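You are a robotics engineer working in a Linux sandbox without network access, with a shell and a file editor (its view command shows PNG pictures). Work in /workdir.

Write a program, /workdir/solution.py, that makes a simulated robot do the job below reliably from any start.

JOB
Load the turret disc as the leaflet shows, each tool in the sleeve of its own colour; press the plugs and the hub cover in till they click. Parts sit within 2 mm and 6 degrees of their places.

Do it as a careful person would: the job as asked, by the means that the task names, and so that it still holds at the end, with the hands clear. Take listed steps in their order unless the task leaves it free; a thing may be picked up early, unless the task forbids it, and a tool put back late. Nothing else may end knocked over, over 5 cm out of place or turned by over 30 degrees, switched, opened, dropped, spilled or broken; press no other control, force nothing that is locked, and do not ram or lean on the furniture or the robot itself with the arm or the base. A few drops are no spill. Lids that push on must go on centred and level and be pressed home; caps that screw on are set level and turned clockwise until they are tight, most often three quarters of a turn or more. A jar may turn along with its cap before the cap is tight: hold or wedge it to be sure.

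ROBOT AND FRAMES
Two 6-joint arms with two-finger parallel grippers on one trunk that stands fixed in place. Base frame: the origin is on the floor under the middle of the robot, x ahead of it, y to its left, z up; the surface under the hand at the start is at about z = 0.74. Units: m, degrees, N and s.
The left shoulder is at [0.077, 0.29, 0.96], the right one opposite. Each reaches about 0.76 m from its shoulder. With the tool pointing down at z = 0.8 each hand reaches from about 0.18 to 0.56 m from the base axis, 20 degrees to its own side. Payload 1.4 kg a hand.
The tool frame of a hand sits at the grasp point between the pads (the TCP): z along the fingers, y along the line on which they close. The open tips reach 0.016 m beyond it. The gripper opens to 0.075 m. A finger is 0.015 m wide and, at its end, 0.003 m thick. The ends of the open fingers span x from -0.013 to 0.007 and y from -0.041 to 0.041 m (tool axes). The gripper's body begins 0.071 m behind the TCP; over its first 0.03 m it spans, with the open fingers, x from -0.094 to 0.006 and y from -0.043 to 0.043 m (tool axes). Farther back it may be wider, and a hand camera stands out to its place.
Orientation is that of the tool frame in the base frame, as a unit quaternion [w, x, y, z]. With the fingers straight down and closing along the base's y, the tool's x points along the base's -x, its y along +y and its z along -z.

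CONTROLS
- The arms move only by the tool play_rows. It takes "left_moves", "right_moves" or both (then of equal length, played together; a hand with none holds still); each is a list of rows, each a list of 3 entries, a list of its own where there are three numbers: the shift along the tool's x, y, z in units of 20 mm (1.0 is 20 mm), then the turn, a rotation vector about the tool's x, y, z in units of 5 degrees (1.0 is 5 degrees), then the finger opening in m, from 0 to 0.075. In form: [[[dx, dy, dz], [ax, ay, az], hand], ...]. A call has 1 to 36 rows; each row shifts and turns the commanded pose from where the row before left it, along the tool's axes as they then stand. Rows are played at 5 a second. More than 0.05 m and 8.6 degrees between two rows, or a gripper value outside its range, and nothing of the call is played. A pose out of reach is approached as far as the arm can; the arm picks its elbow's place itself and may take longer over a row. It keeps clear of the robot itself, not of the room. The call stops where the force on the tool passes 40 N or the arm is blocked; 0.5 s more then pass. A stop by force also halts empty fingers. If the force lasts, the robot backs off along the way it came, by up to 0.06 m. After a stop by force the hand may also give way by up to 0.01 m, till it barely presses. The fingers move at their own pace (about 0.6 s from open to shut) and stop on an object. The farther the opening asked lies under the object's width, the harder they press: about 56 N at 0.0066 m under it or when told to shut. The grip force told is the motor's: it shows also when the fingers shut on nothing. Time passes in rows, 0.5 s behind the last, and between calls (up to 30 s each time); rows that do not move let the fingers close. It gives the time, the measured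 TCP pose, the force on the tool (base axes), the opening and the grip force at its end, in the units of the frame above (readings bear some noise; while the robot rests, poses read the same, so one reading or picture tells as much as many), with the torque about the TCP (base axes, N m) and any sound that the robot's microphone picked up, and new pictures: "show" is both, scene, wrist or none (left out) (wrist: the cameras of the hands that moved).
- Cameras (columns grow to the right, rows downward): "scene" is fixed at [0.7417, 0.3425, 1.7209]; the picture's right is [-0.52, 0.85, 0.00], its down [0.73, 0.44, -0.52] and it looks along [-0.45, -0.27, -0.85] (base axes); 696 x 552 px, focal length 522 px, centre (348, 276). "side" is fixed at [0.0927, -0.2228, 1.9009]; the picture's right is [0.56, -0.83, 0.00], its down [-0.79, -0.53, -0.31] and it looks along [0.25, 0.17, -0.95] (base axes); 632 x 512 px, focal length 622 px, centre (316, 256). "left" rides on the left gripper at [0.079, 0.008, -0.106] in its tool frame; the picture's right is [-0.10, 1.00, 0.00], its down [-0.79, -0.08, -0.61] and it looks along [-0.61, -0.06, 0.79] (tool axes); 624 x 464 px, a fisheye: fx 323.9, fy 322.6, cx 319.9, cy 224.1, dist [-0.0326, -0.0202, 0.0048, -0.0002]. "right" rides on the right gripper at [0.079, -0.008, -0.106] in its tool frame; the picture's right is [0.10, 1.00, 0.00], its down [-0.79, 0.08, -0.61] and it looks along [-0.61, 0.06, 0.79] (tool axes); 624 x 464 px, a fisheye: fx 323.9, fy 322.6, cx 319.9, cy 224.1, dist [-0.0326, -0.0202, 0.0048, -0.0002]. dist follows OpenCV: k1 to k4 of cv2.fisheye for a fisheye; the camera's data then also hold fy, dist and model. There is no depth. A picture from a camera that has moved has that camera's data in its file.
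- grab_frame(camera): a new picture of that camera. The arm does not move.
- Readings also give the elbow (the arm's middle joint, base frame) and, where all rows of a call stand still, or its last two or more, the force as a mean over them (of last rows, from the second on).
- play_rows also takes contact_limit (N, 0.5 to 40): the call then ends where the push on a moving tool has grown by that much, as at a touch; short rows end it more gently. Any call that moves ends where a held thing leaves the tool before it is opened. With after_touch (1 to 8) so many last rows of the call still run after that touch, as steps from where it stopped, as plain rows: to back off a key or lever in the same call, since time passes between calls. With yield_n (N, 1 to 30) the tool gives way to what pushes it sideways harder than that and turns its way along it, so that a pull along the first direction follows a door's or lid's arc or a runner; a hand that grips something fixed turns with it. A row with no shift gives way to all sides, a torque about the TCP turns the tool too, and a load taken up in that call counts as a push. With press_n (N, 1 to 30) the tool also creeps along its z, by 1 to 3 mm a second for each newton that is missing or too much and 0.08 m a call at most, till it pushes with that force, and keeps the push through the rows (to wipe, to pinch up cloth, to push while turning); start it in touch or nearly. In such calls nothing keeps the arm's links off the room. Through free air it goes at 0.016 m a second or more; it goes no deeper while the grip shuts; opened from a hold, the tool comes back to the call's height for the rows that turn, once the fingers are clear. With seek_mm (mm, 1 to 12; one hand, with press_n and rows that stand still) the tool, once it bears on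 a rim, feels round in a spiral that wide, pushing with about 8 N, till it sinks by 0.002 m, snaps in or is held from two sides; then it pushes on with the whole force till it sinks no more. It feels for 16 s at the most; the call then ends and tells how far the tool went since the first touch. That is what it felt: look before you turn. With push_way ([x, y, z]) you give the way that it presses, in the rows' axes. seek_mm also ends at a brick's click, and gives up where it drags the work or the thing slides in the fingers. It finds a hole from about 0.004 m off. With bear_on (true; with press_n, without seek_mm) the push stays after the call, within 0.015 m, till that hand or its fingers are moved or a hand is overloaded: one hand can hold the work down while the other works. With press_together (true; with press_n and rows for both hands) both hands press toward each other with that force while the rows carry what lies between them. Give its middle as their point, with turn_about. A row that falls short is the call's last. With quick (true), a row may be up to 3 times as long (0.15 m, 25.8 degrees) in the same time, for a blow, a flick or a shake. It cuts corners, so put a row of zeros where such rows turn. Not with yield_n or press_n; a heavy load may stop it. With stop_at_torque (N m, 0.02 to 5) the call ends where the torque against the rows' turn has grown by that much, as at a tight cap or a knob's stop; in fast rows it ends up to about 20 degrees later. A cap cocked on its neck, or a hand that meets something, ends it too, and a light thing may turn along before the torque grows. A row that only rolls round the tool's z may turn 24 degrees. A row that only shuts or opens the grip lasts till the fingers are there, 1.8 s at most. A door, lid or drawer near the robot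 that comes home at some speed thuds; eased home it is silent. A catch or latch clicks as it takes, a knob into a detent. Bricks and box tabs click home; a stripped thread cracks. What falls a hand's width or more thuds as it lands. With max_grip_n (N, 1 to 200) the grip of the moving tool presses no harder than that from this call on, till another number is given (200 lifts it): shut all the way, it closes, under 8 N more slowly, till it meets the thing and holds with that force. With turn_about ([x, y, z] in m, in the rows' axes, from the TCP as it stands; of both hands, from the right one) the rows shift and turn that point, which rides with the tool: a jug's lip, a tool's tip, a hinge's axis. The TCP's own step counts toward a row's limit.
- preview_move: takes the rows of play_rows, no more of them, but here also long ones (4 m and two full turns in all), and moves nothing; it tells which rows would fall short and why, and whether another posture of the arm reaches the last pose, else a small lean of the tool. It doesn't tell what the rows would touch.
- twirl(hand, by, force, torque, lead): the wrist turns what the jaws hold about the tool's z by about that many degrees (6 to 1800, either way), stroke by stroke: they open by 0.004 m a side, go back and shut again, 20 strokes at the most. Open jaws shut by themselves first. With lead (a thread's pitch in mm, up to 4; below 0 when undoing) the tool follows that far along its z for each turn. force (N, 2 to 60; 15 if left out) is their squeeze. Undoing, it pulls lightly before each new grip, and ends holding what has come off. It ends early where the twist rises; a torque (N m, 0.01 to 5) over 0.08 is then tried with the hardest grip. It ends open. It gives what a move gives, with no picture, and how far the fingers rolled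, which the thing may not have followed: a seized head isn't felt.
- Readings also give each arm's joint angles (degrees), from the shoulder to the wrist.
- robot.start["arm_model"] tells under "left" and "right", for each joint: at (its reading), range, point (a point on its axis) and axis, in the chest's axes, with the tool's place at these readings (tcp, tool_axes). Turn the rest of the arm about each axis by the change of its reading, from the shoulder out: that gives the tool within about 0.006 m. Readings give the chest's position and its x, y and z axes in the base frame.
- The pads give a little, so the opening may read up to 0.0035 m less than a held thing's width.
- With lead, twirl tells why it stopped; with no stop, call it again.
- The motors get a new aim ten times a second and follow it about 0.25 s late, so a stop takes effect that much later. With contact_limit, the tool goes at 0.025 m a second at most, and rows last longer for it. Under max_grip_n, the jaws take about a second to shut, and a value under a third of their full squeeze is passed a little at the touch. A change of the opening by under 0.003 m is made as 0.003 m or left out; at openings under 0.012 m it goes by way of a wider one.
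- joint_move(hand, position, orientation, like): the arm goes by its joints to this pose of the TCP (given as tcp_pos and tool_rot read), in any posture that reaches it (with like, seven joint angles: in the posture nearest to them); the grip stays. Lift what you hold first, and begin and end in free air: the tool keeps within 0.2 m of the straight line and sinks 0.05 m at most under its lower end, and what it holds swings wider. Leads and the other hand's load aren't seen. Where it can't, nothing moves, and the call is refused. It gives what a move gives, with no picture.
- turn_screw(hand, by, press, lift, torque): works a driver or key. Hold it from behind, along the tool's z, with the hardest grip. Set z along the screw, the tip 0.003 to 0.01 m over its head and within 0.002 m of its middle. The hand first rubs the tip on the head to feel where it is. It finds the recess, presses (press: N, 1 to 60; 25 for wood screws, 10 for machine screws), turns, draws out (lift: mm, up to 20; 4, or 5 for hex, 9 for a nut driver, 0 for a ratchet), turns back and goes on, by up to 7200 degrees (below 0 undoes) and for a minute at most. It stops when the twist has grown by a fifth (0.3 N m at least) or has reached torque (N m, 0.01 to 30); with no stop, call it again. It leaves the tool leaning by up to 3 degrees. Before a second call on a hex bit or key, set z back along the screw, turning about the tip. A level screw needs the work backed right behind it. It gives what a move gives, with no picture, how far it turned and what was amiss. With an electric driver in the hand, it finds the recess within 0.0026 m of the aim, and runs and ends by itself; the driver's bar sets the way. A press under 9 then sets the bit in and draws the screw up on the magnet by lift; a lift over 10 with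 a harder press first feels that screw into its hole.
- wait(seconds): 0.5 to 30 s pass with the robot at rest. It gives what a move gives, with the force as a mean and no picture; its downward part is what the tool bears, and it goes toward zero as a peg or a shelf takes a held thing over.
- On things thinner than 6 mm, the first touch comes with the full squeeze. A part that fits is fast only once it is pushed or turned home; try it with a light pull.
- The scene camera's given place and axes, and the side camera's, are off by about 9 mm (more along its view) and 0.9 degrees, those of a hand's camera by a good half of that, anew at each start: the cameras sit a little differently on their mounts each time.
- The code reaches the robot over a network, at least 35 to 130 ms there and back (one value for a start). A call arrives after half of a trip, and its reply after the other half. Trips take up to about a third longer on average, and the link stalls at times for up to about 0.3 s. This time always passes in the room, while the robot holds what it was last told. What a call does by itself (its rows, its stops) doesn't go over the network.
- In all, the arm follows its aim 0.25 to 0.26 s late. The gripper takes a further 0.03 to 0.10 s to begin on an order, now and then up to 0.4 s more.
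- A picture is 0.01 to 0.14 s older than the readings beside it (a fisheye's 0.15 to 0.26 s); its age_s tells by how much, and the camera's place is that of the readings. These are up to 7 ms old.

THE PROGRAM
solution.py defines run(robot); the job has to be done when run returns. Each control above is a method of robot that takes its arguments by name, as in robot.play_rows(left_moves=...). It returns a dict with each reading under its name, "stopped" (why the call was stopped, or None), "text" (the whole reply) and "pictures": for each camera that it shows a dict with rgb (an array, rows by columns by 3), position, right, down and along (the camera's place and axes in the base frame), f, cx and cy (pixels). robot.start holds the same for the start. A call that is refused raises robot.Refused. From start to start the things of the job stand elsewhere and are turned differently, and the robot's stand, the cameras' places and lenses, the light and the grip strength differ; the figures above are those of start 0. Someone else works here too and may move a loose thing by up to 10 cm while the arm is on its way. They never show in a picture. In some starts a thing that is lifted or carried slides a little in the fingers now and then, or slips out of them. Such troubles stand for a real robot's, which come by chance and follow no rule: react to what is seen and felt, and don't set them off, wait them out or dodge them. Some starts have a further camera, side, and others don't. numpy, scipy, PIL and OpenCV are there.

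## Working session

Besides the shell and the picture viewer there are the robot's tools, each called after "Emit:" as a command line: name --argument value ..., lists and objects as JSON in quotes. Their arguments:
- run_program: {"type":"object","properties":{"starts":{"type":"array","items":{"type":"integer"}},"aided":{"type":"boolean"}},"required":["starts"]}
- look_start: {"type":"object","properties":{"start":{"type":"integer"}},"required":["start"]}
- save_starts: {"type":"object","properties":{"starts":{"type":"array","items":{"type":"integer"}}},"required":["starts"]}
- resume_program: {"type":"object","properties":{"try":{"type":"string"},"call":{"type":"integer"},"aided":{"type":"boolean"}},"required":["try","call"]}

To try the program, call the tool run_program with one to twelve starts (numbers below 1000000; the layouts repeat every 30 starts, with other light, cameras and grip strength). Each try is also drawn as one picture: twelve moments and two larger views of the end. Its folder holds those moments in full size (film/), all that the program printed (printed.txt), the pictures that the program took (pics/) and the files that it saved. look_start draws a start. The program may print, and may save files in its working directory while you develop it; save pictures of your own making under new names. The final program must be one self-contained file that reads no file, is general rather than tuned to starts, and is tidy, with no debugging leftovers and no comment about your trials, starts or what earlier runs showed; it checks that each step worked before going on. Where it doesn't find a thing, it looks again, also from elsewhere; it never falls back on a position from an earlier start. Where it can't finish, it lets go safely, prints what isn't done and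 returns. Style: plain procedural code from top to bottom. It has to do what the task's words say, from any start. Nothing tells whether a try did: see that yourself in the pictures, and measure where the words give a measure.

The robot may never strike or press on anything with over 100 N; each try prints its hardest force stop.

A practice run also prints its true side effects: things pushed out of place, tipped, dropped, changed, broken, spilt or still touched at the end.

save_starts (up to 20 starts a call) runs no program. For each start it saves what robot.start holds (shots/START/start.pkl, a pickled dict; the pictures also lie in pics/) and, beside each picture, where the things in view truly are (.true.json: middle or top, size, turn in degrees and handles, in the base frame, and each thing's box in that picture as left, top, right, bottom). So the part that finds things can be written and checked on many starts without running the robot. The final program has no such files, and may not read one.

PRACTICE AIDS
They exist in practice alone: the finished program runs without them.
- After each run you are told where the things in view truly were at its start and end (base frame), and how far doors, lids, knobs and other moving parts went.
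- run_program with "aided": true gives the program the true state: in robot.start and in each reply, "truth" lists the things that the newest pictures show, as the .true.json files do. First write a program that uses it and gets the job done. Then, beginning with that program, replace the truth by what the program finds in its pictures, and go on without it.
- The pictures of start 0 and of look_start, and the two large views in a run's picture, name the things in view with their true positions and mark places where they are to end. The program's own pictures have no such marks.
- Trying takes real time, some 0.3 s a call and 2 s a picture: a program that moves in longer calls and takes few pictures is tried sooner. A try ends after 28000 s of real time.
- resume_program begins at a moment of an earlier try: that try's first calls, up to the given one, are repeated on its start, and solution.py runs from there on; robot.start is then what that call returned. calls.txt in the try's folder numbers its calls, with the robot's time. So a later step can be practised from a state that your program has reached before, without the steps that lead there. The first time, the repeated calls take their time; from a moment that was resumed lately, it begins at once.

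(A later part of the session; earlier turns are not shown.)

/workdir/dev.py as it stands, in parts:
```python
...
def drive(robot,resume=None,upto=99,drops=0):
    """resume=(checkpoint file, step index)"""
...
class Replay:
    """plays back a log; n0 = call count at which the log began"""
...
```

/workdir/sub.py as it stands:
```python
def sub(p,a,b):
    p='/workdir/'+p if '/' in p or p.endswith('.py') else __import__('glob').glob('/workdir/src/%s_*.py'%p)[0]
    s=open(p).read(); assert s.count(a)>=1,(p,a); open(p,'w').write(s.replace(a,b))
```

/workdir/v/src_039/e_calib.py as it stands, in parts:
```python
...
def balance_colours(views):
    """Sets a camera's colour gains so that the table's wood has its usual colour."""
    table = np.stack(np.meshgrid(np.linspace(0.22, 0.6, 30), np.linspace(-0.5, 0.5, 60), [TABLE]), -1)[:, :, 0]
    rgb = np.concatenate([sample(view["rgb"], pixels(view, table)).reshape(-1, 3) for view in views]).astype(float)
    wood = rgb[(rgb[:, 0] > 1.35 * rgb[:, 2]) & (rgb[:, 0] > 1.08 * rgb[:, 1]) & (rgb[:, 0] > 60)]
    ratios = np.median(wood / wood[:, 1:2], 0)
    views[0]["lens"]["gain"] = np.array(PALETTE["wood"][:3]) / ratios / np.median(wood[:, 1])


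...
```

```bash
cd /workdir; export OMP_NUM_THREADS=1 OPENBLAS_NUM_THREADS=1; cat dev.py rp.py stub.py stub_drill.py sub.py ova.sh ov.sh lg.sh
```

```text
"""dev driver: exec'd after lib"""
from lib import *
import lib, os
STATE=dict(job=None,t0=time.time(),views=None,aided=None)
def mm(v): return '('+' '.join('%.1f'%(x*1000) for x in v)+')'
def deg(v): return '['+' '.join('%.1f'%(x/DEG) for x in v)+']'
def note(*a):
    j=STATE['job']; print(('%4d'%j['robot'].n) if j else '   -',*a,flush=True)
def note_reply(job,arm,r):
    STATE['job']=job; STATE['reply']=r; e=extra(r)
    if r.get('truth') and r['pictures']:
        T=r['truth']; T=T['things'] if isinstance(T,dict) else T
        STATE['truths']=(STATE.get('truths',[])+[(job['robot'].n,t) for t in T])[-300:]
    e=' | '.join(x for x in e.split(' | ') if not x.startswith(('pictures','picture','played','force, mean','left','right')) or 'reach' in x or 'short' in x)
    if r['stopped'] or 'heard' in e or 'reach' in r['text'] or 'short' in r['text']: note('    !',r['stopped'],e[:230])
def true_state(thing):
    c=carry(thing['pose'],thing['shape']['middle'])
    T=[(n,t) for n,t in STATE.get('truths',[]) if TNAME.get(t['name'],t['name'].replace(' reducing',''))==thing['name'] and n>STATE.get('lost_at',0)]
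    if not T: return ''
    n,t=min(T,key=lambda x:np.linalg.norm(np.array(x[1]['centre'])-c))
    return ' TRUE off %s tilt %s'%(mm(np.array(t['centre'])-c),t.get('tilt'))
def mark_lost(job): STATE['lost_at']=job['robot'].n
def keep_view(job,view):
    if STATE['views'] is not None: STATE['views'].append(dict(view,n=job['robot'].n,things=[dict(t) for t in everything(job)],live=everything(job),truth=STATE['reply'].get('truth')))
    return view
def describe(p):
    a=p['arm']; T=p['part']['pose']@p['grasp']; q0=readings_for(a,T)/DEG; q1=readings_for(a,p['goal']@p['grasp'])/DEG
    return '%s c%.1f lean%d j456 %d,%d,%d>%d,%d,%d gap%.0f at %s%s'%(a['hand'],p['cost'],round(LEANS[p['choice'][1]]/DEG),*q0[3:],*q1[3:],p['gap']*1000,mm(p['part']['pose'][:3,3]),' STAGED '+mm(p['goal'][:2,3]) if p['staged'] else '')
def describe_shove(p):
    a=p['arm']; T=p['part']['pose']@p['grasp']; q=readings_for(a,T)/DEG
    return '%s c%.1f way%d lean%d j3-6 %d,%d,%d,%d tip%s at %s'%(a['hand'],p['cost'],round(np.arctan2(p['way'][1],p['way'][0])/DEG),np.arccos(-T[2,2])/DEG,*q[2:],mm(carry(T,[0,0,0.0155])-carry(p['part']['pose'],p['part']['shape']['balance'])),mm(carry(p['part']['pose'],p['part']['shape']['balance'])))
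for _n in ('true_state','mark_lost','describe_shove','mm','deg','note','note_reply','keep_view','describe'): setattr(lib,_n,globals()[_n])
def save_job(job,path):
    j={k:v for k,v in job.items() if k not in('robot','candidates')}; j['n']=job['robot'].n
    class P(pickle.Pickler):
        def persistent_id(s,o):
            if isinstance(o,np.ndarray) and o.ndim==3 and o.shape[0]>400 or isinstance(o,dict) and 'solids' in o: return 0
    P(open(path,'wb')).dump(j)
def load_job(path,robot):
    class U(pickle.Unpickler):
        def persistent_load(s,i): return None
    job=U(open(path,'rb')).load(); job['robot']=robot; robot.n=job.pop('n'); STATE['job']=job
    job.setdefault('dropped',[])
    for a in job['arms']:
        a.setdefault('barred',[]); L=a['lens']; L['rays']=make_lens(dict(f=L['focal'][0],fy=L['focal'][1],cx=L['centre'][0],cy=L['centre'][1],dist=L['bend'][:-1][::-1],rgb=np.zeros((*L['valid'].shape,3),np.uint8)))['rays']
    for v in job['views']: v['hand']=gripper(v['tool'],v['width'])
    for t in everything(job): t['shape']=SHAPES[t['name']]
    return job
class SlimP(pickle.Pickler):
    def persistent_id(s,o):
        if isinstance(o,np.ndarray) and o.ndim==3 and o.shape[0]>400 or isinstance(o,dict) and 'solids' in o: return 0
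def dump_case(job,tag,views,**extra):
    """saves a job's state with some views, for offline work"""
    if not STATE.get('dump'): return
    j={k:v for k,v in job.items() if k not in('robot','candidates','views')}; j['n']=job['robot'].n
    j['views']=[dict(v,jpg=cv2.imencode('.jpg',v['rgb'],[1,97,cv2.IMWRITE_JPEG_SAMPLING_FACTOR,cv2.IMWRITE_JPEG_SAMPLING_FACTOR_444])[1]) for v in views]
    j.update(extra,truths=[t for n,t in STATE.get('truths',[]) if n>STATE.get('lost_at',0)])
    SlimP(open('%s%s_%04d.pkl'%(STATE['dump'],tag,j['n']),'wb')).dump(j)
def load_case(path):
    class R: pass
    job=load_job(path,R())
    for v in job['views']: v['rgb']=cv2.imdecode(v.pop('jpg'),cv2.IMREAD_COLOR)
    if 'thing' in job: job['thing']['shape']=SHAPES[job['thing']['name']]
    STATE.update(truths=[(1,t) for t in job['truths']],lost_at=0)
    return job
FIND=lib.find_parts
def find_and_dump(job,views,low,high):
    if job['parts'] or STATE.get('dump_all'): dump_case(job,'find',views,low=low,high=high)
    return FIND(job,views,low,high)
lib.find_parts=find_and_dump; lib.dump_case=dump_case
TRAVEL=lib.travel
def drill(job,arm,tool,*a,**k):
    """recovery drill: lets go of the held part on the way"""
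    rng=STATE.get('drill')
    if rng and arm['held']:
        STATE['drill']=None; now=tool_now(arm)
        if rng.random()<0.9: glide(job,arm,raised(now,rng.uniform(0.03,0.075)),pace=0.6)
        else: TRAVEL(job,arm,now@from_six(to_six(inverse(now)@tool)*rng.uniform(0.15,0.7)))
        note('DRILL',arm['held']['name'],mm(held_pose(arm)[:3,3]))
        arm['opening']=arm['width']+0.004; glide(job,arm,raised(tool_now(arm),0.025),pace=0.25); raise Dropped
    return TRAVEL(job,arm,tool,*a,**k)
lib.travel=drill
SEARCH,NEXT=lib.search,lib.next_plan
def drill_search(job,place):
    SEARCH(job,place)
    for name in missing_parts(job):
        note('GONE',name,[(t['centre'],t['tilt']) for n,t in STATE.get('truths',[]) if TNAME.get(t['name'],t['name'].replace(' reducing',''))==name and n>STATE.get('lost_at',0) and all(np.linalg.norm(middle_of(p)-t['centre'])>0.035 for p in job['parts'] if p['name']==name)][-1:]); lib.PARTS.remove(name)
def drill_next(job,name,seat):
    if job['robot'].n>STATE['limit'] or not loose(job,name) and name not in missing_parts(job): raise TimeoutError
    return NEXT(job,name,seat)
def drive(robot,resume=None,upto=99,drops=0):
    """resume=(checkpoint file, step index)"""
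    step=lib.do_step; count=[0]
    def do_step(job,name,station):
        k=count[0]; count[0]+=1
        if resume and k<resume[1] or k>=upto: return True
        if not isinstance(robot,Replay): save_job(job,'ck%02d.pkl'%k)
        note('STEP',k,name,station,'sim %.0f real %.0f cpu %.0f'%(STATE.get('reply',{}).get('time',0),time.time()-STATE['t0'],time.process_time()))
        if not drops: return step(job,name,station)
        if station in job.setdefault('failed',[]): return True
        rng=np.random.default_rng([k,int(job['disc']['pose'][0,3]*1e7)]); STATE['drill']=rng if rng.random()<drops*dict(cover=0,plug=0.6).get(name,1) or name=='green tool' else None
        if robot.n>1500: return True
        STATE['limit']=robot.n+230
        try: ok=step(job,name,station)
        except TimeoutError: ok=False; note('BUDGET')
        if not ok: note('FAILED',name,station); job['failed']+=[station]*(name!='plug')
        return True
    lib.do_step=do_step
    if drops: lib.search,lib.next_plan=drill_search,drill_next
    if resume: lib.survey=lambda r: load_job(resume[0],r)
    try: lib.run(robot)
    except EOFError: pass
    except Exception:
        import traceback; traceback.print_exc(file=sys.stdout)
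    note('END sim %.0f real %.0f cpu %.0f'%(STATE.get('reply',{}).get('time',0),time.time()-STATE['t0'],time.process_time()))
def live(robot,**kw):
    STATE['dump']='./'; sys.stdout=open('out.txt','w',buffering=1); drive(Log(robot),**kw)
class Replay:
    """plays back a log; n0 = call count at which the log began"""
    def __init__(s,run,n0=0,stop=10**9):
        s.f=open('/workdir/runs/%s/log.pkl'%run,'rb'); s.start=s.next()[2]; s.n=n0; s.at=n0; s.stop=stop; s.Refused=KeyError
    def next(s,decode=True):
        n,kw,r=pickle.load(s.f)
        for p in r['pictures'].values() if decode else (): p['rgb']=cv2.imdecode(p.pop('png'),cv2.IMREAD_COLOR)
        return n,kw,r
    def __getattr__(s,name):
        def f(**kw):
            if s.n>=s.stop: raise EOFError
            while s.at<s.n: s.next(False); s.at+=1
            n,k,r=s.next(); s.n+=1; s.at+=1
            if n!=name or k.get('show')!=kw.get('show'): print('REPLAY DIVERGED',s.n); raise EOFError
            return r
        return f
"""python rp.py run step [stopcall] : replays a logged run from a checkpoint"""
from dev import *
import dev
def rp(run,k,stop=10**9,upto=99,n0=0,quiet=False,drops=0):
    import importlib
    STATE['views']=[]; saved=(lib.do_step,lib.survey); out=sys.stdout
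    if quiet: sys.stdout=open('/dev/null','w')
    drive(Replay(run,n0,stop),resume=('/workdir/runs/%s/ck%02d.pkl'%(run,k),k) if k>=0 else None,upto=upto,drops=drops)
    lib.do_step,lib.survey=saved; sys.stdout=out
    return STATE['views']
if __name__=='__main__': rp(sys.argv[1],*map(int,sys.argv[2:]))
import sys; sys.path.insert(0,'/workdir')
import dev
def run(robot): dev.live(robot)
import sys; sys.path.insert(0,'/workdir')
import dev
def run(robot): dev.live(robot,drops=0.85)
def sub(p,a,b):
    p='/workdir/'+p if '/' in p or p.endswith('.py') else __import__('glob').glob('/workdir/src/%s_*.py'%p)[0]
    s=open(p).read(); assert s.count(a)>=1,(p,a); open(p,'w').write(s.replace(a,b))
#!/bin/bash
for r in runs/$1_*; do b=$(basename $r); echo "== $b $(grep -m1 ' platform' $r/out.txt | tr -s ' ' | cut -d' ' -f4-) $(grep -E 'loaded|Not done' $r/out.txt | cut -c1-40)"; ./ov.sh $b | grep -v END; done
#!/bin/bash
# one line per step of a run
awk '/STEP/{if(s)print s" calls "$1-n0; s=$3" "$4" "$5" @"$1":"; n0=$1} /DRILL/{s=s" D"} /left the tool/{s=s" slip"} / found /{match($0,/tilt [0-9]+/); s=s" f"substr($0,RSTART+5,RLENGTH-5)} /PLAN/{if($0~/NONE/)s=s" none"; else if($0~/STAGED/)s=s" S"; else s=s" P"} /SHOVE/{if($0!~/NONE/)s=s" shove"} /closely/{s=s" c"} /GONE/{s=s" GONE"} /WRONG END/{s=s" end"} /stopped in row.*force/{s=s" STOP"} /EARLY/{s=s" early"} /missing \[.+\]/{s=s" ?"} /FAILED/{s=s" FAILED"} /REFUSED/{s=s" REF"} /Traceback/{s=s" CRASH"} /Stopped/{s=s" STOPPED"} /END/{print s" calls "$1-n0; print}' runs/$1/out.txt | cut -c1-${2:-190} | grep -v ': P calls' | grep -v ': S P calls'
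#!/bin/bash
awk -v a=$2 -v b=$3 '$1+0>=a&&$1+0<=b' /workdir/runs/$1/out.txt | grep -vE "${4:-travel|observe}" | tr -s ' ' | cut -c1-${5:-130}
```

```bash
cd /workdir; cat src/d_vision.py
```

```text
# ---------------------------------------------------------------- pictures

def make_lens(picture):
    """A fisheye's figures, with the ray of each pixel."""
    lens = dict(focal=np.array([picture["f"], picture["fy"]]), centre=np.array([picture["cx"], picture["cy"]]),
                bend=np.r_[picture["dist"][::-1], 1], gain=np.ones(3))
    height, width = picture["rgb"].shape[:2]
    flat = (np.stack(np.meshgrid(np.arange(width), np.arange(height)), -1) - lens["centre"]) / lens["focal"]
    angles = np.linspace(0, 1.45, 300)
    angle = np.interp(np.linalg.norm(flat, axis=2), angles * np.polyval(lens["bend"], angles ** 2), angles)[..., None]
    lens["rays"] = np.concatenate([unit(flat) * np.sin(angle), np.cos(angle)], -1).astype(np.float32)
    lit = cv2.morphologyEx((picture["rgb"].max(2) > 5).astype(np.uint8), cv2.MORPH_CLOSE, np.ones((9, 9)))
    lens["valid"] = cv2.erode(lit, np.ones((9, 9)), borderValue=0)
    return lens


def pixels(view, points):
    lens, local = view["lens"], (points - view["camera"][:3, 3]) @ view["camera"][:3, :3]
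    angle = np.minimum(np.arctan2(np.hypot(local[..., 0], local[..., 1]), local[..., 2]), 1.45)[..., None]
    return unit(local[..., :2]) * angle * np.polyval(lens["bend"], angle ** 2) * lens["focal"] + lens["centre"]


def sample(image, at):
    """A picture's values at pixel places given as rows by columns by 2."""
    return cv2.remap(image, at.astype(np.float32), None, cv2.INTER_LINEAR)


def is_valid(view, at):
    valid = view["lens"]["valid"]
    return valid[np.clip(at[..., 1], 0, valid.shape[0] - 1).astype(int), np.clip(at[..., 0], 0, valid.shape[1] - 1).astype(int)] > 0


def tint(rgb):
    """Two figures for the hue and one for the brightness."""
    logs = np.log(rgb + np.float32(8))
    return np.stack([logs[..., 0] - logs[..., 1], logs[..., 2] - logs[..., 1], (logs[..., 0] + logs[..., 1] + logs[..., 2]) / 3])


TINTS = np.concatenate([tint(np.array(list(PALETTE.values()))[:, :3]), np.array(list(PALETTE.values()))[:, 3:].T]).astype(np.float32)
TRUST = np.array([dict(any=0.4, black=0.4, fluted=0.45, steel=0.6).get(colour, 1.0) for colour in COLOURS])
TELLING = np.array([dict(any=0, black=0.3, steel=0.3).get(colour, 1.0) for colour in COLOURS])


def likeness(tints, colour):
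    """The probability density of tints for a colour (an index, or an array of them)."""
    a, b, bright, saturation, hue, brightness = TINTS[:, colour]
    da, db, noise = tints[0] - a, tints[1] - b, hue ** 2 + 4 * np.exp(-2 * tints[2])
    long = noise + saturation ** 2 * (a * a + b * b)
    misfit = (da * da + db * db - (saturation * (da * a + db * b)) ** 2 / long) / noise + ((tints[2] - bright) / brightness) ** 2
    return (1 + misfit / 8) ** -5.5 / (np.sqrt(noise * long) * brightness)


def find_edges(view, things, scene, reach):
    """For pieces of the things' visible outlines: the place, the way across in pixels per m, a weight, and the edges seen near by."""
    eye = view["camera"][:3, 3]
    points = np.concatenate([carry(t["pose"], t["shape"]["points"]) for t in things])
    pieces, faces = (np.concatenate([t["shape"][key] @ t["pose"][:3, :3].T for t in things]) for key in ("pieces", "faces"))
    front = np.einsum("nkc,nc->nk", faces, eye - points) > 0
    keep = (front[:, 0] != front[:, 1]) | (front[:, 0] & ((faces[:, 0] * faces[:, 1]).sum(1) < 0.9))
    keep &= is_valid(view, pixels(view, points))
    points, pieces = points[keep], pieces[keep]
    at, across = pixels(view, points), unit(np.cross(points - eye, pieces))
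    along = pixels(view, points + pieces) - at
    normal = unit(along[:, ::-1] * [1, -1])
    scale = ((pixels(view, points + 1e-4 * across) - at) * normal).sum(1)[:, None] / 1e-4 + 1e-6
    rays = points + np.multiply.outer([0, -1.2, 1.2], across / scale) - eye
    far, colour, owner = (x.reshape(3, -1) for x in trace(eye, unit(rays).reshape(-1, 3), things + scene))
    clear, own = far > np.linalg.norm(rays[0], axis=1) - 0.0007, (owner >= 0) & (owner < len(things))
    keep = clear[0] & (clear | own)[1:].all(0) & (colour[1] != colour[2])
    if not keep.any():
        return None
    at, along, normal, colour = at[keep], along[keep], normal[keep], colour[:, keep, None]
    steps = np.arange(-reach - 3, reach + 3.1, 0.5)
    line = at[:, None] + steps[:, None] * normal[:, None]
    profiles = [sample(view["rgb"], line + k * unit(along)[:, None]).astype(np.float32) for k in (-1, 0, 1)]
    profile = sum(profiles) * view["lens"]["gain"] / 3
    slope = np.linalg.norm(gaussian_filter1d(profile, 1.5, axis=1, order=1), axis=2)
    tints = tint(gaussian_filter1d(profile, 1.0, axis=1))
    before, after = (likeness(tints, colour[k]) + 0.3 * likeness(tints, 0) for k in (1, 2))
    odds = np.clip(np.log(before / after), -2.5, 2.5)
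    change = (odds[:, :-10] + odds[:, 2:-8] - odds[:, 8:-2] - odds[:, 10:]) / 2
    low, peak, high = slope[:, 4:-6], slope[:, 5:-5], slope[:, 6:-4]
    strength = (peak / (1.5 + np.exp(tints[2][:, 5:-5]) / 50)) ** 2
    scores = ((peak >= low) & (peak > high)) * strength / (1 + strength) / (1 + np.exp(1 - change))
    offsets = steps[5:-5] + 0.25 * np.clip((high - low) / np.maximum(2 * peak - low - high, 1e-6), -1, 1)
    best = np.argsort(-scores, axis=1)[:, :4]
    weights = np.minimum(np.linalg.norm(along, axis=1) / 3, 1.5) * TRUST[colour[1:, :, 0]].min(0)
    return points[keep], (across * scale)[keep], weights, np.take_along_axis(offsets, best, 1), np.take_along_axis(scores, best, 1)


def fit(things, views, scene, spread, reach=6, frame=None, blur=0.7):
    """Moves the things as one body till their outlines lie on the pictures' edges.

    spread: how far they may shift and turn in the frame's axes. Returns the share of the outline that was matched,
    the amount matched, and the pictures' information about those six figures."""
    frame, prior, moved = things[0]["pose"] if frame is None else frame, np.diag(1 / np.square(spread)), np.zeros(6)
    for width in (reach, max(3, 2 * blur), 2 + blur)[:3 if reach > 8 else 2]:
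        found = [find_edges(view, things, without(scene + view["hand"], things), width) for view in views]
        if not any(found):
            return dict(share=0.0, amount=0.0, information=np.zeros((6, 6)))
        points, across, weights, offsets, scores = (np.concatenate(x) for x in zip(*filter(None, found)))
        across = across @ frame[:3, :3]
        rows, step = np.concatenate([across, np.cross(carry(inverse(frame), points), across)], 1), np.zeros(6)
        for soft in np.geomspace(width / 1.4, blur, 10):
            near = scores * np.exp(-0.5 * ((offsets - (rows @ step)[:, None]) / soft) ** 2)
            matched = weights * near.sum(1) / (near.sum(1) + 0.15)
            weighted = rows.T * matched / max(soft, 1) ** 2
            step = np.linalg.solve(weighted @ rows + prior, weighted @ ((near * offsets).sum(1) / (near.sum(1) + 1e-9)) - prior @ moved)
        for thing in things:
            thing["pose"] = frame @ from_six(step) @ inverse(frame) @ thing["pose"]
        frame, moved = frame @ from_six(step), moved + step
    return dict(share=matched.sum() / weights.sum(), amount=matched.sum(), information=weighted @ rows)


def support(tints, colour, behind):
    """How much rather the tints are of this colour than of what would show without the thing, from -1 to 1."""
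    other = likeness(tints, 0)
    odds = np.clip(np.log((likeness(tints, colour) + 0.1 * other) / (likeness(tints, behind) + 0.5 * other)) / 2, -1, 1)
    return np.where((behind == 0) | (behind == COLOURS.index("paper")), np.minimum(odds, 0.2), odds)


def agreement(thing, views, scene):
    """How well each of the thing's colours shows where it should be seen (-1 to 1), and the area seen in multiples of its own."""
    totals, areas = np.zeros((2, len(COLOURS)))
    for view in views:
        eye, rim = view["camera"][:3, 3], pixels(view, carry(thing["pose"], thing["shape"]["corners"]))
        low, high = np.maximum(rim.min(0), 0).astype(int), np.maximum(rim.max(0) + 1, 0).astype(int)
        stride = int(1 + np.sqrt(np.prod(high - low)) / 50)
        box = slice(low[1], high[1], stride), slice(low[0], high[0], stride)
        valid = view["lens"]["valid"][box] > 0
        rays = view["lens"]["rays"][box][valid] @ view["camera"][:3, :3].T
        far, colour, owner = trace(eye, rays, [thing])
        behind_far, behind, _ = trace(eye, rays[owner == 0], without(scene + view["hand"], [thing]))
        in_front = behind_far > far[owner == 0]
        seen = np.nonzero(owner == 0)[0][in_front]
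        weights = (np.minimum(far[seen], 0.3) * stride / view["lens"]["focal"][0]) ** 2
        votes = support(tint(view["rgb"][box][valid][seen] * view["lens"]["gain"]), colour[seen], behind[in_front])
        totals += np.bincount(colour[seen], weights * votes, len(COLOURS))
        areas += np.bincount(colour[seen], weights, len(COLOURS))
    weights, whole = areas ** 0.35 * TELLING, thing["shape"]["area"]
    return weights @ (totals / (areas + 1e-5)) / (weights.sum() + 0.1 * whole ** 0.35), areas.sum() / whole


def make_chart(views, scene, low, high, cell=0.004):
    """A grid over a part of the table, on which the pictures' evidence is gathered when it is asked for."""
    grid = np.stack(np.meshgrid(*[np.arange(a, b, cell) for a, b in zip(low, high)], [0.0], indexing="ij"), -1)[:, :, 0]
    chart = dict(grid=grid, cell=cell, votes={}, layers={}, views=[])
    for view in views:
        rays = view["lens"]["rays"][::2, ::2]
        far, behind, _ = trace(view["camera"][:3, 3], rays.reshape(-1, 3) @ view["camera"][:3, :3].T, scene + view["hand"])
        far = cv2.erode(far.reshape(rays.shape[:2]).astype(np.float32) * view["lens"]["valid"][::2, ::2], np.ones((3, 3)))
        tints = tint(cv2.blur(view["rgb"], (3, 3))[::2, ::2] * view["lens"]["gain"].astype(np.float32))
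        chart["views"].append((view, far, behind.reshape(far.shape).astype(np.uint8), tints))
    return chart


def gather(chart, images, height):
    """The mean of these images, one for each picture, at a height over each cell."""
    points, total, count = (chart["grid"] + height * UP).astype(np.float32), 0, 0.5
    for (view, far, *_), image in zip(chart["views"], images):
        at, away = pixels(view, points), np.linalg.norm(points - view["camera"][:3, 3], axis=2)
        weights = (sample(far, at / 2) > away - 0.003) * np.minimum(1, 0.3 / away) ** 2
        total, count = total + weights * sample(image, at / 2), count + weights
    return (total / count).astype(np.float32)


def layer(chart, colour, height):
    """The mean evidence for a colour at a height over each cell."""
    if colour not in chart["votes"]:
        chart["votes"][colour] = [support(tints, colour, behind) for *_, behind, tints in chart["views"]]
    if (colour, height) not in chart["layers"]:
        chart["layers"][colour, height] = gather(chart, chart["votes"][colour], height)
    return chart["layers"][colour, height]


def sweep(chart, form, stance, turns, count=30):
    """The likeliest poses for a shape in this stance, from marks just inside and outside its coloured solids."""
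    marks = []
    for part in form["solids"]:
        if COLOURS[part["colour"]] not in form["unmarked"]:
            spokes = part["corners"][::max(1, len(part["corners"]) // 16)] - part["middle"]
            half = np.abs(spokes).max(0)
            inset = np.minimum(0.5, 0.005 / half)
            for factor, weight in ((1 - inset, 1.0), (1 + 1.5 * np.minimum(1, 0.005 / half) * [1, 1, 0], -0.4)):
                marks += [(part["colour"], point, weight) for point in carry(stance, part["middle"] + spokes * factor)]
    scores, size = [], chart["grid"].shape[1::-1]
    for turn in turns:
        total = 0
        for colour, point, weight in marks:
            x, y, z = carry(spin(2, turn), point)
            values = layer(chart, colour, round(z / 0.006) * 0.006)
            moved = cv2.warpAffine(values, np.array([[1, 0, -y / chart["cell"]], [0, 1, -x / chart["cell"]]]), size, borderValue=-0.3)
            total = total + weight * (moved if weight > 0 else np.maximum(moved, 0))
        scores.append(total * 2 / len(marks))
    best, which = np.max(scores, 0), np.argmax(scores, 0)
    peaks = sorted(np.argwhere((best == cv2.dilate(best, np.ones((7, 7)))) & (best > 0)), key=lambda peak: -best[tuple(peak)])
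    return [pose(chart["grid"][i, j]) @ spin(2, turns[which[i, j]]) @ stance for i, j in peaks[:count]]
```

```bash
cd /workdir; export OMP_NUM_THREADS=1 OPENBLAS_NUM_THREADS=1; python - <<'E'
from sub import sub
sub('src/e_calib.py', """    wood = rgb[(rgb[:, 0] > 1.35 * rgb[:, 2]) & (rgb[:, 0] > 1.08 * rgb[:, 1]) & (rgb[:, 0] > 60)]""",
"""    wood = rgb[(rgb[:, 0] > 1.35 * rgb[:, 2]) & (rgb[:, 0] > 1.08 * rgb[:, 1]) & (rgb[:, 0] > 60) & (rgb[:, 1] > 20)]""")
E
time python -c "from rp import *; import dev; dev.drive(dev.Replay('039_start182',0,22))" 2>&1 | tail -40 | cut -c1-160
```

```text
  22 platform (-14.9 0.3) 0.47
  22 missing []
  22 STEP 0 cover None sim 54 real 24 cpu 24
  22 END sim 54 real 26 cpu 26
real	0m25.995s
user	0m25.770s
sys	0m0.201s
```

```bash
cd /workdir; ./ova.sh 039; grep -lE "leant" runs/039_*/* 2>/dev/null; grep -E "REFUSED|Stopped|GONE" runs/039_*/out.txt | cut -c1-170
```

```text
== 039_start182  
 CRASH calls 0
= survey(robot), list(STEPS) @job,: f calls 22
== 039_start183 (-4.0 2.1) 0.51 The turret disc is loaded.
3 plug 7 @106: P f0 P calls 41
4 holder 4 @147: P D f0 P calls 46
6 holder 1 @240: P D f0 P calls 46
7 holder 6 @286: P D f0 P calls 44
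8 holder 0 @330: P D f0 P calls 49
11 blue sleeve @436: P D f82 c f82 S P calls 77
12 orange sleeve @513: P P D f82 c f82 none shove f82 c f83 S P calls 114
14 white tool @652: P D ? f85 c f85 none shove ? f86 c f85 none ? f85 c f85 none shove ? f85 c f86 none shove f86 c f85 S STOP none shove f85 c f85 S FAILED calls 235
16 green tool @909: P D f90 c f90 none shove f90 c f90 none shove f90 c f90 none shove f90 c f90 S P calls 128
17 red tool @1037: P D f90 c f90 S P calls 76
18 blue tool @1113: P D f90 c f90 S P calls 80
== 039_start185 (-1.2 -0.7) 0.47 The turret disc is loaded.
1 plug 5 @48: P P D f0 P calls 61
2 plug 2 @109: P end calls 8
2 plug 2 @109: P end S P calls 52
3 plug 7 @161: S S S f133 c f133 S slip S f133 c f133 S S f133 c f133 S S f133 c f133 S S f48 c f48 P end calls 154
3 plug 7 @161: S S S f133 c f133 S slip S f133 c f133 S S f133 c f133 S S f133 c f133 S S f48 c f48 P end S f0 P end calls 190
3 plug 7 @161: S S S f133 c f133 S slip S f133 c f133 S S f133 c f133 S S f133 c f133 S S f48 c f48 P end S f0 P end S S S S ? ? c c c c c c GONE FAILED calls 289
4 holder 4 @450: P D f0 P calls 48
5 holder 3 @498: S D f90 c f90 S P calls 69
6 holder 1 @567: P D f180 c f180 S P calls 74
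7 holder 6 @641: S D f90 c f90 S P calls 69
8 holder 0 @710: S slip f180 c f180 S STOP S f180 c f180 S S P calls 120
10 green sleeve @852: P D f0 P f0 P calls 88
11 blue sleeve @940: P D f82 c f82 S P none f0 P calls 102
12 orange sleeve @1042: P D f82 c f82 S S S P calls 94
13 red sleeve @1136: P D f82 c f82 none shove f82 c f82 P calls 73
14 white tool @1209: P D c c ? c c ? c c c c c c GONE FAILED calls 88
15 orange tool @1297: P D ? ? c c c c c c GONE FAILED calls 66
16 green tool @1363: P D f90 c f90 S S slip f90 c f90 P calls 97
17 red tool @1460: P D f90 c f90 S P calls 75
18 blue tool @1535: calls 2
== 039_start187 (-1.6 3.5) 0.44 The turret disc is loaded.
 f82 calls 22
3 plug 7 @113: P D f0 P end calls 31
3 plug 7 @113: P D f0 P end S S S ? ? c c c c c c GONE FAILED calls 111
4 holder 4 @224: P D f90 c f90 S slip f0 P calls 74
5 holder 3 @298: S D f90 c f90 S P calls 70
6 holder 1 @368: S D f90 c f90 S P calls 69
7 holder 6 @437: S D f90 c f90 S P calls 74
8 holder 0 @511: none shove f90 c f90 none shove f90 c f90 S D c ? ? c c c c c c GONE FAILED calls 121
9 white sleeve @632: P f0 P slip f82 c f82 S P STOP P STOP P calls 103
10 green sleeve @735: P D f82 c f82 S P STOP P STOP P calls 88
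11 blue sleeve @823: P D f0 P calls 42
12 orange sleeve @865: P D f180 c f180 S slip f180 c f180 S f82 c f83 P calls 99
13 red sleeve @964: calls 0
14 white tool @964: P D f85 c f85 S f0 c f0 P P calls 98
15 orange tool @1062: P D f87 c f86 S P calls 68
16 green tool @1130: P D f90 c f90 none shove f90 c f90 S S f90 c f90 S f90 c f90 S P calls 189
17 red tool @1319: calls 0
18 blue tool @1319: P D f90 c f90 none shove f90 c f90 S P P calls 116
== 039_start190 (-10.5 -0.1) 0.45 The turret disc is loaded.
2 plug 2 @90: P D f0 P calls 48
4 holder 4 @162: P D f0 P calls 44
5 holder 3 @206: P D ? c ? c c c c c c GONE P calls 88
6 holder 1 @294: P D f0 P STOP calls 46
8 holder 0 @364: FAILED calls 0
9 white sleeve @364: P D f180 c f180 S f82 c f82 P calls 89
10 green sleeve @453: S D f0 S P calls 68
11 blue sleeve @521: P D f0 P calls 41
12 orange sleeve @562: P D f2 c f0 P calls 53
13 red sleeve @615: calls 0
14 white tool @615: P D f85 c f85 S P calls 76
15 orange tool @691: P D f86 c f86 P P calls 78
16 green tool @769: P D f0 c f0 P calls 44
17 red tool @813: calls 0
18 blue tool @813: P D f90 c f90 S P P calls 96
== 039_start192 (-2.1 -0.6) 0.38 The turret disc is loaded.
0 cover None @22: P f0 P calls 46
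4 holder 4 @154: P D f90 c f90 P calls 49
5 holder 3 @203: S D f90 c f90 S P calls 71
6 holder 1 @274: S D f84 c f90 none shove f90 c f90 none shove f90 c f90 none shove f90 c f90 S S P calls 169
7 holder 6 @443: none shove f90 c f90 none shove f90 c f90 none shove f90 c f90 none shove none shove none shove f90 c f90 none shove f90 c f90 none shove f90 c f90 none shove f90 c f90 none
8 holder 0 @676: none shove f90 c f90 none shove f90 c f89 none shove none shove none shove none shove none f90 f90 c f90 c ? f90 c f90 S f90 c f90 none shove f90 c f90 FAILED calls 235
9 white sleeve @911: P D f0 P calls 42
10 green sleeve @953: P D f180 c f180 S f82 c f82 S P calls 107
11 blue sleeve @1060: P D f0 P slip f180 c f180 S f82 c f83 P calls 98
12 orange sleeve @1158: calls 0
13 red sleeve @1158: calls 0
14 white tool @1158: P D f85 c f85 S f85 c f85 P P calls 119
15 orange tool @1277: calls 0
16 green tool @1277: P D f0 c f0 P calls 43
17 red tool @1320: calls 0
== 039_start202 (-4.7 -0.9) 0.37 The turret disc is loaded.
1 plug 5 @43: P D ? ? c c c c c c GONE P calls 89
3 plug 7 @157: FAILED calls 0
4 holder 4 @157: P D f0 P calls 42
5 holder 3 @199: P D f180 c f143 P calls 44
7 holder 6 @270: P D c f90 none shove f180 c ? ? c c c c c GONE none shove f165 c ? f90 c f90 none shove f90 c f90 S P slip f0 P f90 c f90 S P calls 245
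8 holder 0 @515: FAILED calls 0
9 white sleeve @515: S slip f82 c f82 P calls 48
10 green sleeve @563: P D ? f180 c f180 S f82 c f82 P calls 90
11 blue sleeve @653: P D f180 c f180 S f82 c f82 S P calls 105
12 orange sleeve @758: S D f83 c f82 S S P calls 84
13 red sleeve @842: calls 0
14 white tool @842: P D c c ? c c ? c c c c c c GONE FAILED calls 88
15 orange tool @930: P D f87 c f87 S S P calls 77
16 green tool @1007: P D f90 c f90 none shove f90 c f90 none shove f90 c f90 none shove f90 c f90 none shove f90 c f90 none shove f90 c f90 S P calls 188
17 red tool @1195: calls 0
== 039_start206 (1.2 -3.5) 0.47 The turret disc is loaded.
1 plug 5 @45: P D f48 c f48 P calls 54
2 plug 2 @99: P D f0 P end calls 30
2 plug 2 @99: P D f0 P end P end calls 40
2 plug 2 @99: P D f0 P end P end S f0 P calls 95
3 plug 7 @194: S D f48 c f48 S S f48 c f48 P calls 104
4 holder 4 @298: P D f90 c f90 P calls 48
5 holder 3 @346: S D ? c ? c c c c c c GONE S P calls 117
6 holder 1 @463: S D f0 c f0 S P calls 76
7 holder 6 @539: P P D f90 c f90 P calls 64
8 holder 0 @603: FAILED calls 0
9 white sleeve @603: P D f82 c f82 none shove f82 c f82 S S P calls 116
11 blue sleeve @746: P D f82 c f82 P calls 48
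13 red sleeve @819: calls 0
14 white tool @819: P D ? ? c c c c c c GONE FAILED calls 66
15 orange tool @885: P D f60 c f60 S P calls 71
16 green tool @956: P D f0 c f0 P calls 42
17 red tool @998: calls 0
18 blue tool @998: P D f113 c f113 S P P calls 176
runs/039_start185/out.txt: 450 GONE plug []
runs/039_start185/out.txt:1297 GONE white tool [([0.706, -0.87, 0.012], 85)]
runs/039_start185/out.txt:1363 GONE orange tool [([0.245, -0.625, 0.012], 86)]
runs/039_start187/out.txt: 224 GONE plug []
runs/039_start187/out.txt: 632 GONE holder [([0.181, -0.103, 0.77], 160)]
runs/039_start190/out.txt: 271 GONE holder [([-0.491, 0.748, 0.022], 90)]
runs/039_start202/out.txt: 107 GONE plug []
runs/039_start202/out.txt: 347 GONE holder [([0.388, 0.25, 0.763], 65)]
runs/039_start202/out.txt: 930 GONE white tool [([0.279, 0.104, 0.012], 85)]
runs/039_start206/out.txt: 416 GONE holder [([-0.332, 0.607, 0.035], 180)]
runs/039_start206/out.txt: 885 GONE white tool [([0.631, 0.355, 0.012], 85)]
```

```bash
cd /workdir; ./lg.sh 039_start190 206 240; echo; ./lg.sh 039_start206 346 385; echo; ./lg.sh 039_start202 43 70
```

```text
 206 seated? (0.7 0.0 0.5) [-0.0 -0.1 0.2] 0.79 0.68
 206 STEP 5 holder 3 sim 411 real 494 cpu 70
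 208 PLAN holder 3 left c1.1 lean2 j456 -61,0,-33>-27,-2,-94 gap8 at (301.7 357.4 740.2)
 210 confirm holder (0.2 -0.2 -0.0) 0.52 0.78
 211 confirm holder (0.1 -0.1 -0.0) 0.53 0.76
 214 down (2.2 1.1 2.2)
 216 shut (-1.0 -0.6 -0.1) width 43.8
 219 DRILL holder (365.3 233.4 881.1)
 220 ! None heard: thud, thud, thud, thud
 221 LOST holder
 226 missing ['holder']

 346 seated? (0.7 -0.1 0.2) [0.1 0.0 0.2] 0.76 0.49
 346 STEP 5 holder 3 sim 871 real 988 cpu 200
 348 PLAN holder 3 left c5.9 lean8 j456 -59,7,57>-59,1,8 gap8 at (328.9 348.2 740.0) STAGED (300.0 100.0)
 350 confirm holder (-0.1 -0.1 0.0) 0.55 0.77
 351 confirm holder (-0.0 -0.0 0.0) 0.57 0.76
 353 down (-0.3 0.4 1.7)
 355 shut (0.1 -0.6 -1.8) width 43.9
 357 DRILL holder (314.5 345.4 784.7)
 358 ! None heard: thud, thud
 359 LOST holder
 366 missing ['holder']
 382 confirm white tool (-0.2 0.1 0.1) 0.24 0.61
 382 closely (549.9 263.2 781.1) 

 43 seated? (0.3 -0.3 -0.3) [1.1 0.4 -0.0] 0.82 0.41
 43 STEP 1 plug 5 sim 117 real 204 cpu 39
 45 PLAN plug 5 left c0.6 lean8 j456 -68,2,0>-36,0,-8 gap8 at (300.0 458.3 740.0)
 47 confirm plug (0.2 -0.2 -0.0) 0.90 0.84
 48 confirm plug (0.2 -0.0 -0.0) 0.88 0.77
 51 down (-0.1 1.0 1.7)
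 53 shut (0.2 -0.5 0.3) width 20.6
 55 DRILL plug (296.6 454.9 799.6)
 56 ! None heard: thud, thud
 57 LOST plug
 64 missing ['plug']
```

```bash
cd /workdir; cat t68.py; ./lg.sh 039_start185 161 450 'travel|observe|confirm|grip|  down|closely|missing|LOST'
```

```text
"""prints when things truly moved in an aided run: run name-regex"""
import pickle,sys,re,numpy as np
f=open('runs/%s/log.pkl'%sys.argv[1],'rb'); last={}; n=-1
while True:
    try: k,kw,r=pickle.load(f)
    except EOFError: break
    n+=1; T=r.get('truth') or []; T=T['things'] if isinstance(T,dict) else T
    for t in T if r['pictures'] else ():
        if re.search(sys.argv[2],t['name']):
            c=np.array(t['centre'])
            if t['name'] not in last or np.linalg.norm(c-last[t['name']][1])>0.002: print(last.get(t['name'],[0])[0],n,t['name'],c,t['tilt'])
            last[t['name']]=(n,c)
 161 seated? (0.5 -0.3 -0.8) [0.4 0.8 0.0] 0.81 0.89
 161 STEP 3 plug 7 sim 346 real 421 cpu 73
 163 in the way [] right c46.3 lean-148 j456 -75,-3,-7>-27,-1,9 gap8 at (261.3 198.7 767.1) STAGED (318.6 -534.9)
 163 PLAN plug 7 right c46.3 lean-148 j456 -75,-3,-7>-27,-1,9 gap8 at (261.3 198.7 767.1) STAGED (318.6 -534.9)
 172 shut (-0.1 -0.0 -0.2) width 18.3
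 186 in the way [] right c34.1 lean-88 j456 -131,16,17>-15,9,-13 gap8 at (319.8 -535.6 765.5) STAGED (305.5 -489.6)
 186 PLAN plug 7 right c34.1 lean-88 j456 -131,16,17>-15,9,-13 gap8 at (319.8 -535.6 765.5) STAGED (305.5 -489.6)
 194 shut (9.9 -8.5 12.9) width 36.5
 197 not allowed right c34.0 lean-82 j456 -145,18,15>-23,7,-14 gap8 at (319.8 -535.7 765.5) STAGED (305.5 -489.6)
 199 not allowed right c34.8 lean-94 j456 -112,12,15>-18,21,-28 gap8 at (319.8 -535.7 765.5) STAGED (300.0 -491.1)
 201 not allowed right c37.8 lean-94 j456 -119,-8,7>-18,21,-28 gap8 at (319.8 -535.7 765.5) STAGED (300.0 -491.1)
 203 not allowed right c38.4 lean-94 j456 -100,30,26>-18,21,-28 gap8 at (319.8 -535.7 765.5) STAGED (300.0 -491.1)
 205 in the way [] right c40.3 lean-100 j456 -101,10,15>-16,8,-13 gap8 at (319.8 -535.7 765.5) STAGED (306.3 -491.0)
 205 PLAN plug 7 right c40.3 lean-100 j456 -101,10,15>-16,8,-13 gap8 at (319.8 -535.7 765.5) STAGED (306.3 -491.0)
 213 found plug (387.2 -572.7 765.4) tilt 133 rating 1.60 share 0.80 TRUE off (108.3 524.4 45.8) tilt 0
 218 found plug (387.4 -572.5 765.5) tilt 133 rating 1.66 share 0.81 TRUE off (108.1 524.3 45.7) tilt 0
 220 in the way [] right c33.9 lean-82 j456 -132,-18,-14>-22,7,-15 gap8 at (387.4 -572.5 765.5) STAGED (305.5 -489.6)
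 220 PLAN plug 7 right c33.9 lean-82 j456 -132,-18,-14>-22,7,-15 gap8 at (387.4 -572.5 765.5) STAGED (305.5 -489.6)
 226 ! stopped in row 3 (right hand): the held thing left the tool; the commanded pose is now the measured one stopped in row 3 (r
 227 shut (6.6 -2.9 2.5) width 37.9
 230 in the way [] right c34.0 lean-88 j456 -120,-15,-16>-15,9,-13 gap8 at (387.3 -572.4 765.4) STAGED (305.5 -489.6)
 230 PLAN plug 7 right c34.0 lean-88 j456 -120,-15,-16>-15,9,-13 gap8 at (387.3 -572.4 765.4) STAGED (305.5 -489.6)
 237 found plug (401.5 -579.5 765.4) tilt 133 rating 1.65 share 0.81 TRUE off (96.8 534.2 45.8) tilt 0
 241 found plug (401.7 -579.1 765.5) tilt 133 rating 1.67 share 0.82 TRUE off (96.7 534.0 45.7) tilt 0
 243 in the way [] right c33.8 lean-82 j456 -134,8,7>-22,7,-15 gap8 at (401.7 -579.1 765.5) STAGED (305.5 -489.6)
 243 PLAN plug 7 right c33.8 lean-82 j456 -134,8,7>-22,7,-15 gap8 at (401.7 -579.1 765.5) STAGED (305.5 -489.6)
 248 shut (-0.5 -0.9 -1.0) width 0.0
 251 in the way [] right c33.9 lean-88 j456 -121,7,7>-15,9,-13 gap8 at (401.7 -579.2 765.5) STAGED (305.5 -489.6)
 251 PLAN plug 7 right c33.9 lean-88 j456 -121,7,7>-15,9,-13 gap8 at (401.7 -579.2 765.5) STAGED (305.5 -489.6)
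 258 found plug (399.5 -609.5 765.4) tilt 133 rating 1.66 share 0.82 TRUE off (96.1 561.4 45.8) tilt 0
 262 found plug (399.6 -609.3 765.5) tilt 133 rating 1.68 share 0.82 TRUE off (96.1 561.2 45.7) tilt 0
 264 in the way [] right c33.8 lean-82 j456 -129,-13,-10>-22,8,-15 gap8 at (399.6 -609.3 765.5) STAGED (305.5 -489.6)
 264 PLAN plug 7 right c33.8 lean-82 j456 -129,-13,-10>-22,8,-15 gap8 at (399.6 -609.3 765.5) STAGED (305.5 -489.6)
 270 shut (-0.0 1.2 -0.4) width 0.0
 273 in the way [] right c33.9 lean-88 j456 -117,-12,-12>-15,9,-13 gap8 at (399.4 -609.2 765.5) STAGED (305.5 -489.6)
 273 PLAN plug 7 right c33.9 lean-88 j456 -117,-12,-12>-15,9,-13 gap8 at (399.4 -609.2 765.5) STAGED (305.5 -489.6)
 280 found plug (408.2 -622.0 765.5) tilt 133 rating 1.65 share 0.82 TRUE off (86.0 573.2 45.8) tilt 0
 284 found plug (408.3 -621.8 765.6) tilt 133 rating 1.66 share 0.81 TRUE off (86.2 573.0 45.7) tilt 0
 286 in the way [] right c34.0 lean-82 j456 -124,-21,-17>-22,8,-15 gap8 at (408.3 -621.8 765.6) STAGED (305.5 -489.6)
 286 PLAN plug 7 right c34.0 lean-82 j456 -124,-21,-17>-22,8,-15 gap8 at (408.3 -621.8 765.6) STAGED (305.5 -489.6)
 295 shut (-0.2 -1.2 -0.3) width 30.8
 298 in the way [] right c34.1 lean-88 j456 -110,-18,-20>-13,8,-12 gap8 at (407.6 -620.9 765.7) STAGED (305.5 -489.6)
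 298 PLAN plug 7 right c34.1 lean-88 j456 -110,-18,-20>-13,8,-12 gap8 at (407.6 -620.9 765.7) STAGED (305.5 -489.6)
 305 found plug (403.6 -599.8 747.3) tilt 48 rating 1.68 share 0.81 TRUE off (93.7 566.6 45.6) tilt 0
 308 found plug (403.7 -599.8 747.4) tilt 48 rating 1.69 share 0.80 TRUE off (93.8 566.5 45.5) tilt 0
 310 PLAN plug 7 right c4.4 lean-10 j456 -37,38,95>-28,-7,56 gap8 at (403.7 -599.8 747.4)
 314 shut (0.3 0.3 -1.0) width 18.8
 315 WRONG END
 317 in the way [] right c35.9 lean104 j456 -24,-26,67>-102,-5,-6 gap8 at (388.5 -612.7 765.5) STAGED (284.5 240.4)
 317 PLAN plug 7 right c35.9 lean104 j456 -24,-26,67>-102,-5,-6 gap8 at (388.5 -612.7 765.5) STAGED (284.5 240.4)
 325 shut (3.6 0.2 1.3) width 18.8
 342 found plug (305.6 277.0 740.1) tilt 0 rating 1.74 share 0.85 TRUE off (184.4 -317.0 48.4) tilt 0
 344 PLAN plug 7 left c0.6 lean8 j456 -73,0,1>-36,0,-1 gap8 at (305.6 277.0 740.1)
 350 shut (-0.6 0.1 -0.8) width 18.6
 351 WRONG END
 355 in the way [] right c46.6 lean-142 j456 -67,-3,-6>-36,0,10 gap8 at (306.1 276.6 767.0) STAGED (318.6 -534.9)
 355 PLAN plug 7 right c46.6 lean-142 j456 -67,-3,-6>-36,0,10 gap8 at (306.1 276.6 767.0) STAGED (318.6 -534.9)
 363 shut (2.2 1.0 -0.2) width 18.5
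 375 in the way [] right c34.3 lean-88 j456 -131,13,12>-14,9,-12 gap8 at (320.5 -535.5 765.6) STAGED (305.5 -489.6)
 375 PLAN plug 7 right c34.3 lean-88 j456 -131,13,12>-14,9,-12 gap8 at (320.5 -535.5 765.6) STAGED (305.5 -489.6)
 382 ! None right hand out of reach, approached as far as the arm can: row 2 (row 2: the arm would meet the robot's body; short by
 383 shut (8.7 -6.1 8.8) width 38.6
 384 not allowed right c34.7 lean-94 j456 -113,8,11>-17,21,-28 gap8 at (320.9 -535.8 765.4) STAGED (300.0 -491.1)
 386 in the way [] right c34.9 lean-82 j456 -146,13,11>-22,7,-14 gap8 at (320.9 -535.8 765.4) STAGED (305.5 -489.6)
 386 PLAN plug 7 right c34.9 lean-82 j456 -146,13,11>-22,7,-14 gap8 at (320.9 -535.8 765.4) STAGED (305.5 -489.6)
 389 ! None right hand out of reach, approached as far as the arm can: row 5 (row 5: the arm would meet the robot's body; short by
 391 not allowed right c35.0 lean-82 j456 -149,13,11>-23,8,-14 gap8 at (320.9 -535.8 765.4) STAGED (305.5 -489.6)
 393 not allowed right c37.8 lean-94 j456 -118,-11,2>-19,22,-28 gap8 at (320.9 -535.8 765.4) STAGED (300.0 -491.1)
 393 not allowed right c38.3 lean-94 j456 -105,28,20>-19,22,-28 gap8 at (320.9 -535.8 765.4) STAGED (300.0 -491.1)
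 393 not allowed right c40.2 lean-100 j456 -103,7,11>-17,8,-13 gap8 at (320.9 -535.8 765.4) STAGED (306.3 -491.0)
 393 not allowed right c41.2 lean-106 j456 -92,6,11>-21,20,-29 gap8 at (320.9 -535.8 765.4) STAGED (300.0 -492.7)
 393 not allowed right c42.0 lean-112 j456 -82,4,11>-24,25,-30 gap8 at (320.9 -535.8 765.4) STAGED (300.0 -442.7)
 395 in the way [] right c43.3 lean-100 j456 -106,-11,1>-17,8,-13 gap8 at (320.9 -535.8 765.4) STAGED (306.3 -491.0)
 395 PLAN plug 7 right c43.3 lean-100 j456 -106,-11,1>-17,8,-13 gap8 at (320.9 -535.8 765.4) STAGED (306.3 -491.0)
 400 ! None heard: thud, thud, thud
 450 GONE plug []
 450 BUDGET
 450 FAILED plug 7
 450 STEP 4 holder 4 sim 1313 real 1553 cpu 434
```

```bash
cd /workdir; ./lg.sh 039_start185 22 161 'travel|observe|confirm|grip|  down|missing|dip|push|slide'; echo; grep -h -B12 "shut" runs/03[4-9]*/out.txt | grep -E "PLAN|shut" | awk '/PLAN/{n=$3; z=$0} /shut/{if(n=="plug"){print $NF}}' | sort -n | uniq -c | tr '\n' ';' | tr -s ' '
```

```text
 22 platform (-1.2 -0.7) 0.47
 22 STEP 0 cover None sim 54 real 167 cpu 42
 24 PLAN cover None right c0.3 lean2 j456 -61,0,-2>-33,1,2 gap8 at (351.7 -285.6 740.0)
 33 shut (-1.0 -0.4 -1.1) width 52.9
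 44 press 14 (-0.1 -0.7 -1.5) False
 45 ! None heard: snap
 45 press 22 (-0.2 -0.7 -3.2) True
 48 seated? (0.4 -0.1 -0.4) [-0.0 1.0 0.0] 0.84 0.56
 48 STEP 1 plug 5 sim 125 real 220 cpu 46
 50 PLAN plug 5 right c1.6 lean14 j456 -49,0,-5>-38,0,0 gap8 at (258.2 146.5 740.2)
 61 shut (-0.1 0.9 0.1) width 31.4
 64 PLAN plug 5 right c1.6 lean14 j456 -49,3,8>-37,1,0 gap8 at (258.5 146.9 740.1)
 73 shut (1.2 0.3 -1.2) width 20.9
 75 DRILL plug (254.1 141.0 794.2)
 77 LOST plug
 84 found plug (261.3 198.1 740.1) tilt 0 rating 1.72 share 0.82 TRUE off (41.7 -200.1 -0.6) tilt 0
 87 PLAN plug 5 right c1.9 lean14 j456 -66,-3,-19>-38,0,0 gap8 at (303.0 -3.2 740.1)
 94 shut (-0.3 -0.4 -0.5) width 20.4
 104 press 14 (-1.0 -1.1 -1.1) False
 105 press 22 (-1.9 -1.1 -2.6) False
 106 ! None heard: snap
 106 press 30 (-5.2 -2.8 -8.3) True
 109 seated? (0.7 0.4 -0.2) [-0.8 1.2 -0.0] 0.78 0.88
 109 STEP 2 plug 2 sim 233 real 309 cpu 53
 111 PLAN plug 2 right c2.1 lean14 j456 -34,2,7>-57,0,-1 gap8 at (261.3 198.1 740.1)
 116 shut (1.1 0.3 -0.9) width 18.3
 117 WRONG END
 121 PLAN plug 2 left c3.8 lean2 j456 -69,-2,-54>-52,0,20 gap8 at (261.1 241.9 740.2) STAGED (260.0 0.0)
 128 shut (-1.2 -0.2 -0.5) width 20.4
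 141 PLAN plug 2 right c0.4 lean2 j456 -52,0,-51>-38,0,-1 gap8 at (260.4 -2.5 740.0)
 148 shut (0.6 0.0 -0.3) width 20.4
 156 press 14 (-0.0 -0.3 -0.6) False
 157 press 22 (-0.4 -0.4 -1.6) False
 158 ! None heard: snap
 158 press 30 (-1.2 -1.2 -4.6) True
 161 seated? (0.5 -0.3 -0.8) [0.4 0.8 0.0] 0.81 0.89
 161 STEP 3 plug 7 sim 346 real 421 cpu 73

 2 0.0; 2 18.3; 1 18.4; 3 18.5; 3 18.6; 2 18.8; 1 19.1; 1 20.2; 9 20.3; 11 20.4; 37 20.5; 35 20.6; 22 20.7; 8 20.8; 11 20.9; 6 21.0; 2 21.1; 1 27.5; 1 27.9; 1 30.8; 1 31.0; 1 31.4; 1 31.7; 1 33.3; 1 36.5; 1 37.9; 1 38.2; 1 38.6;
```

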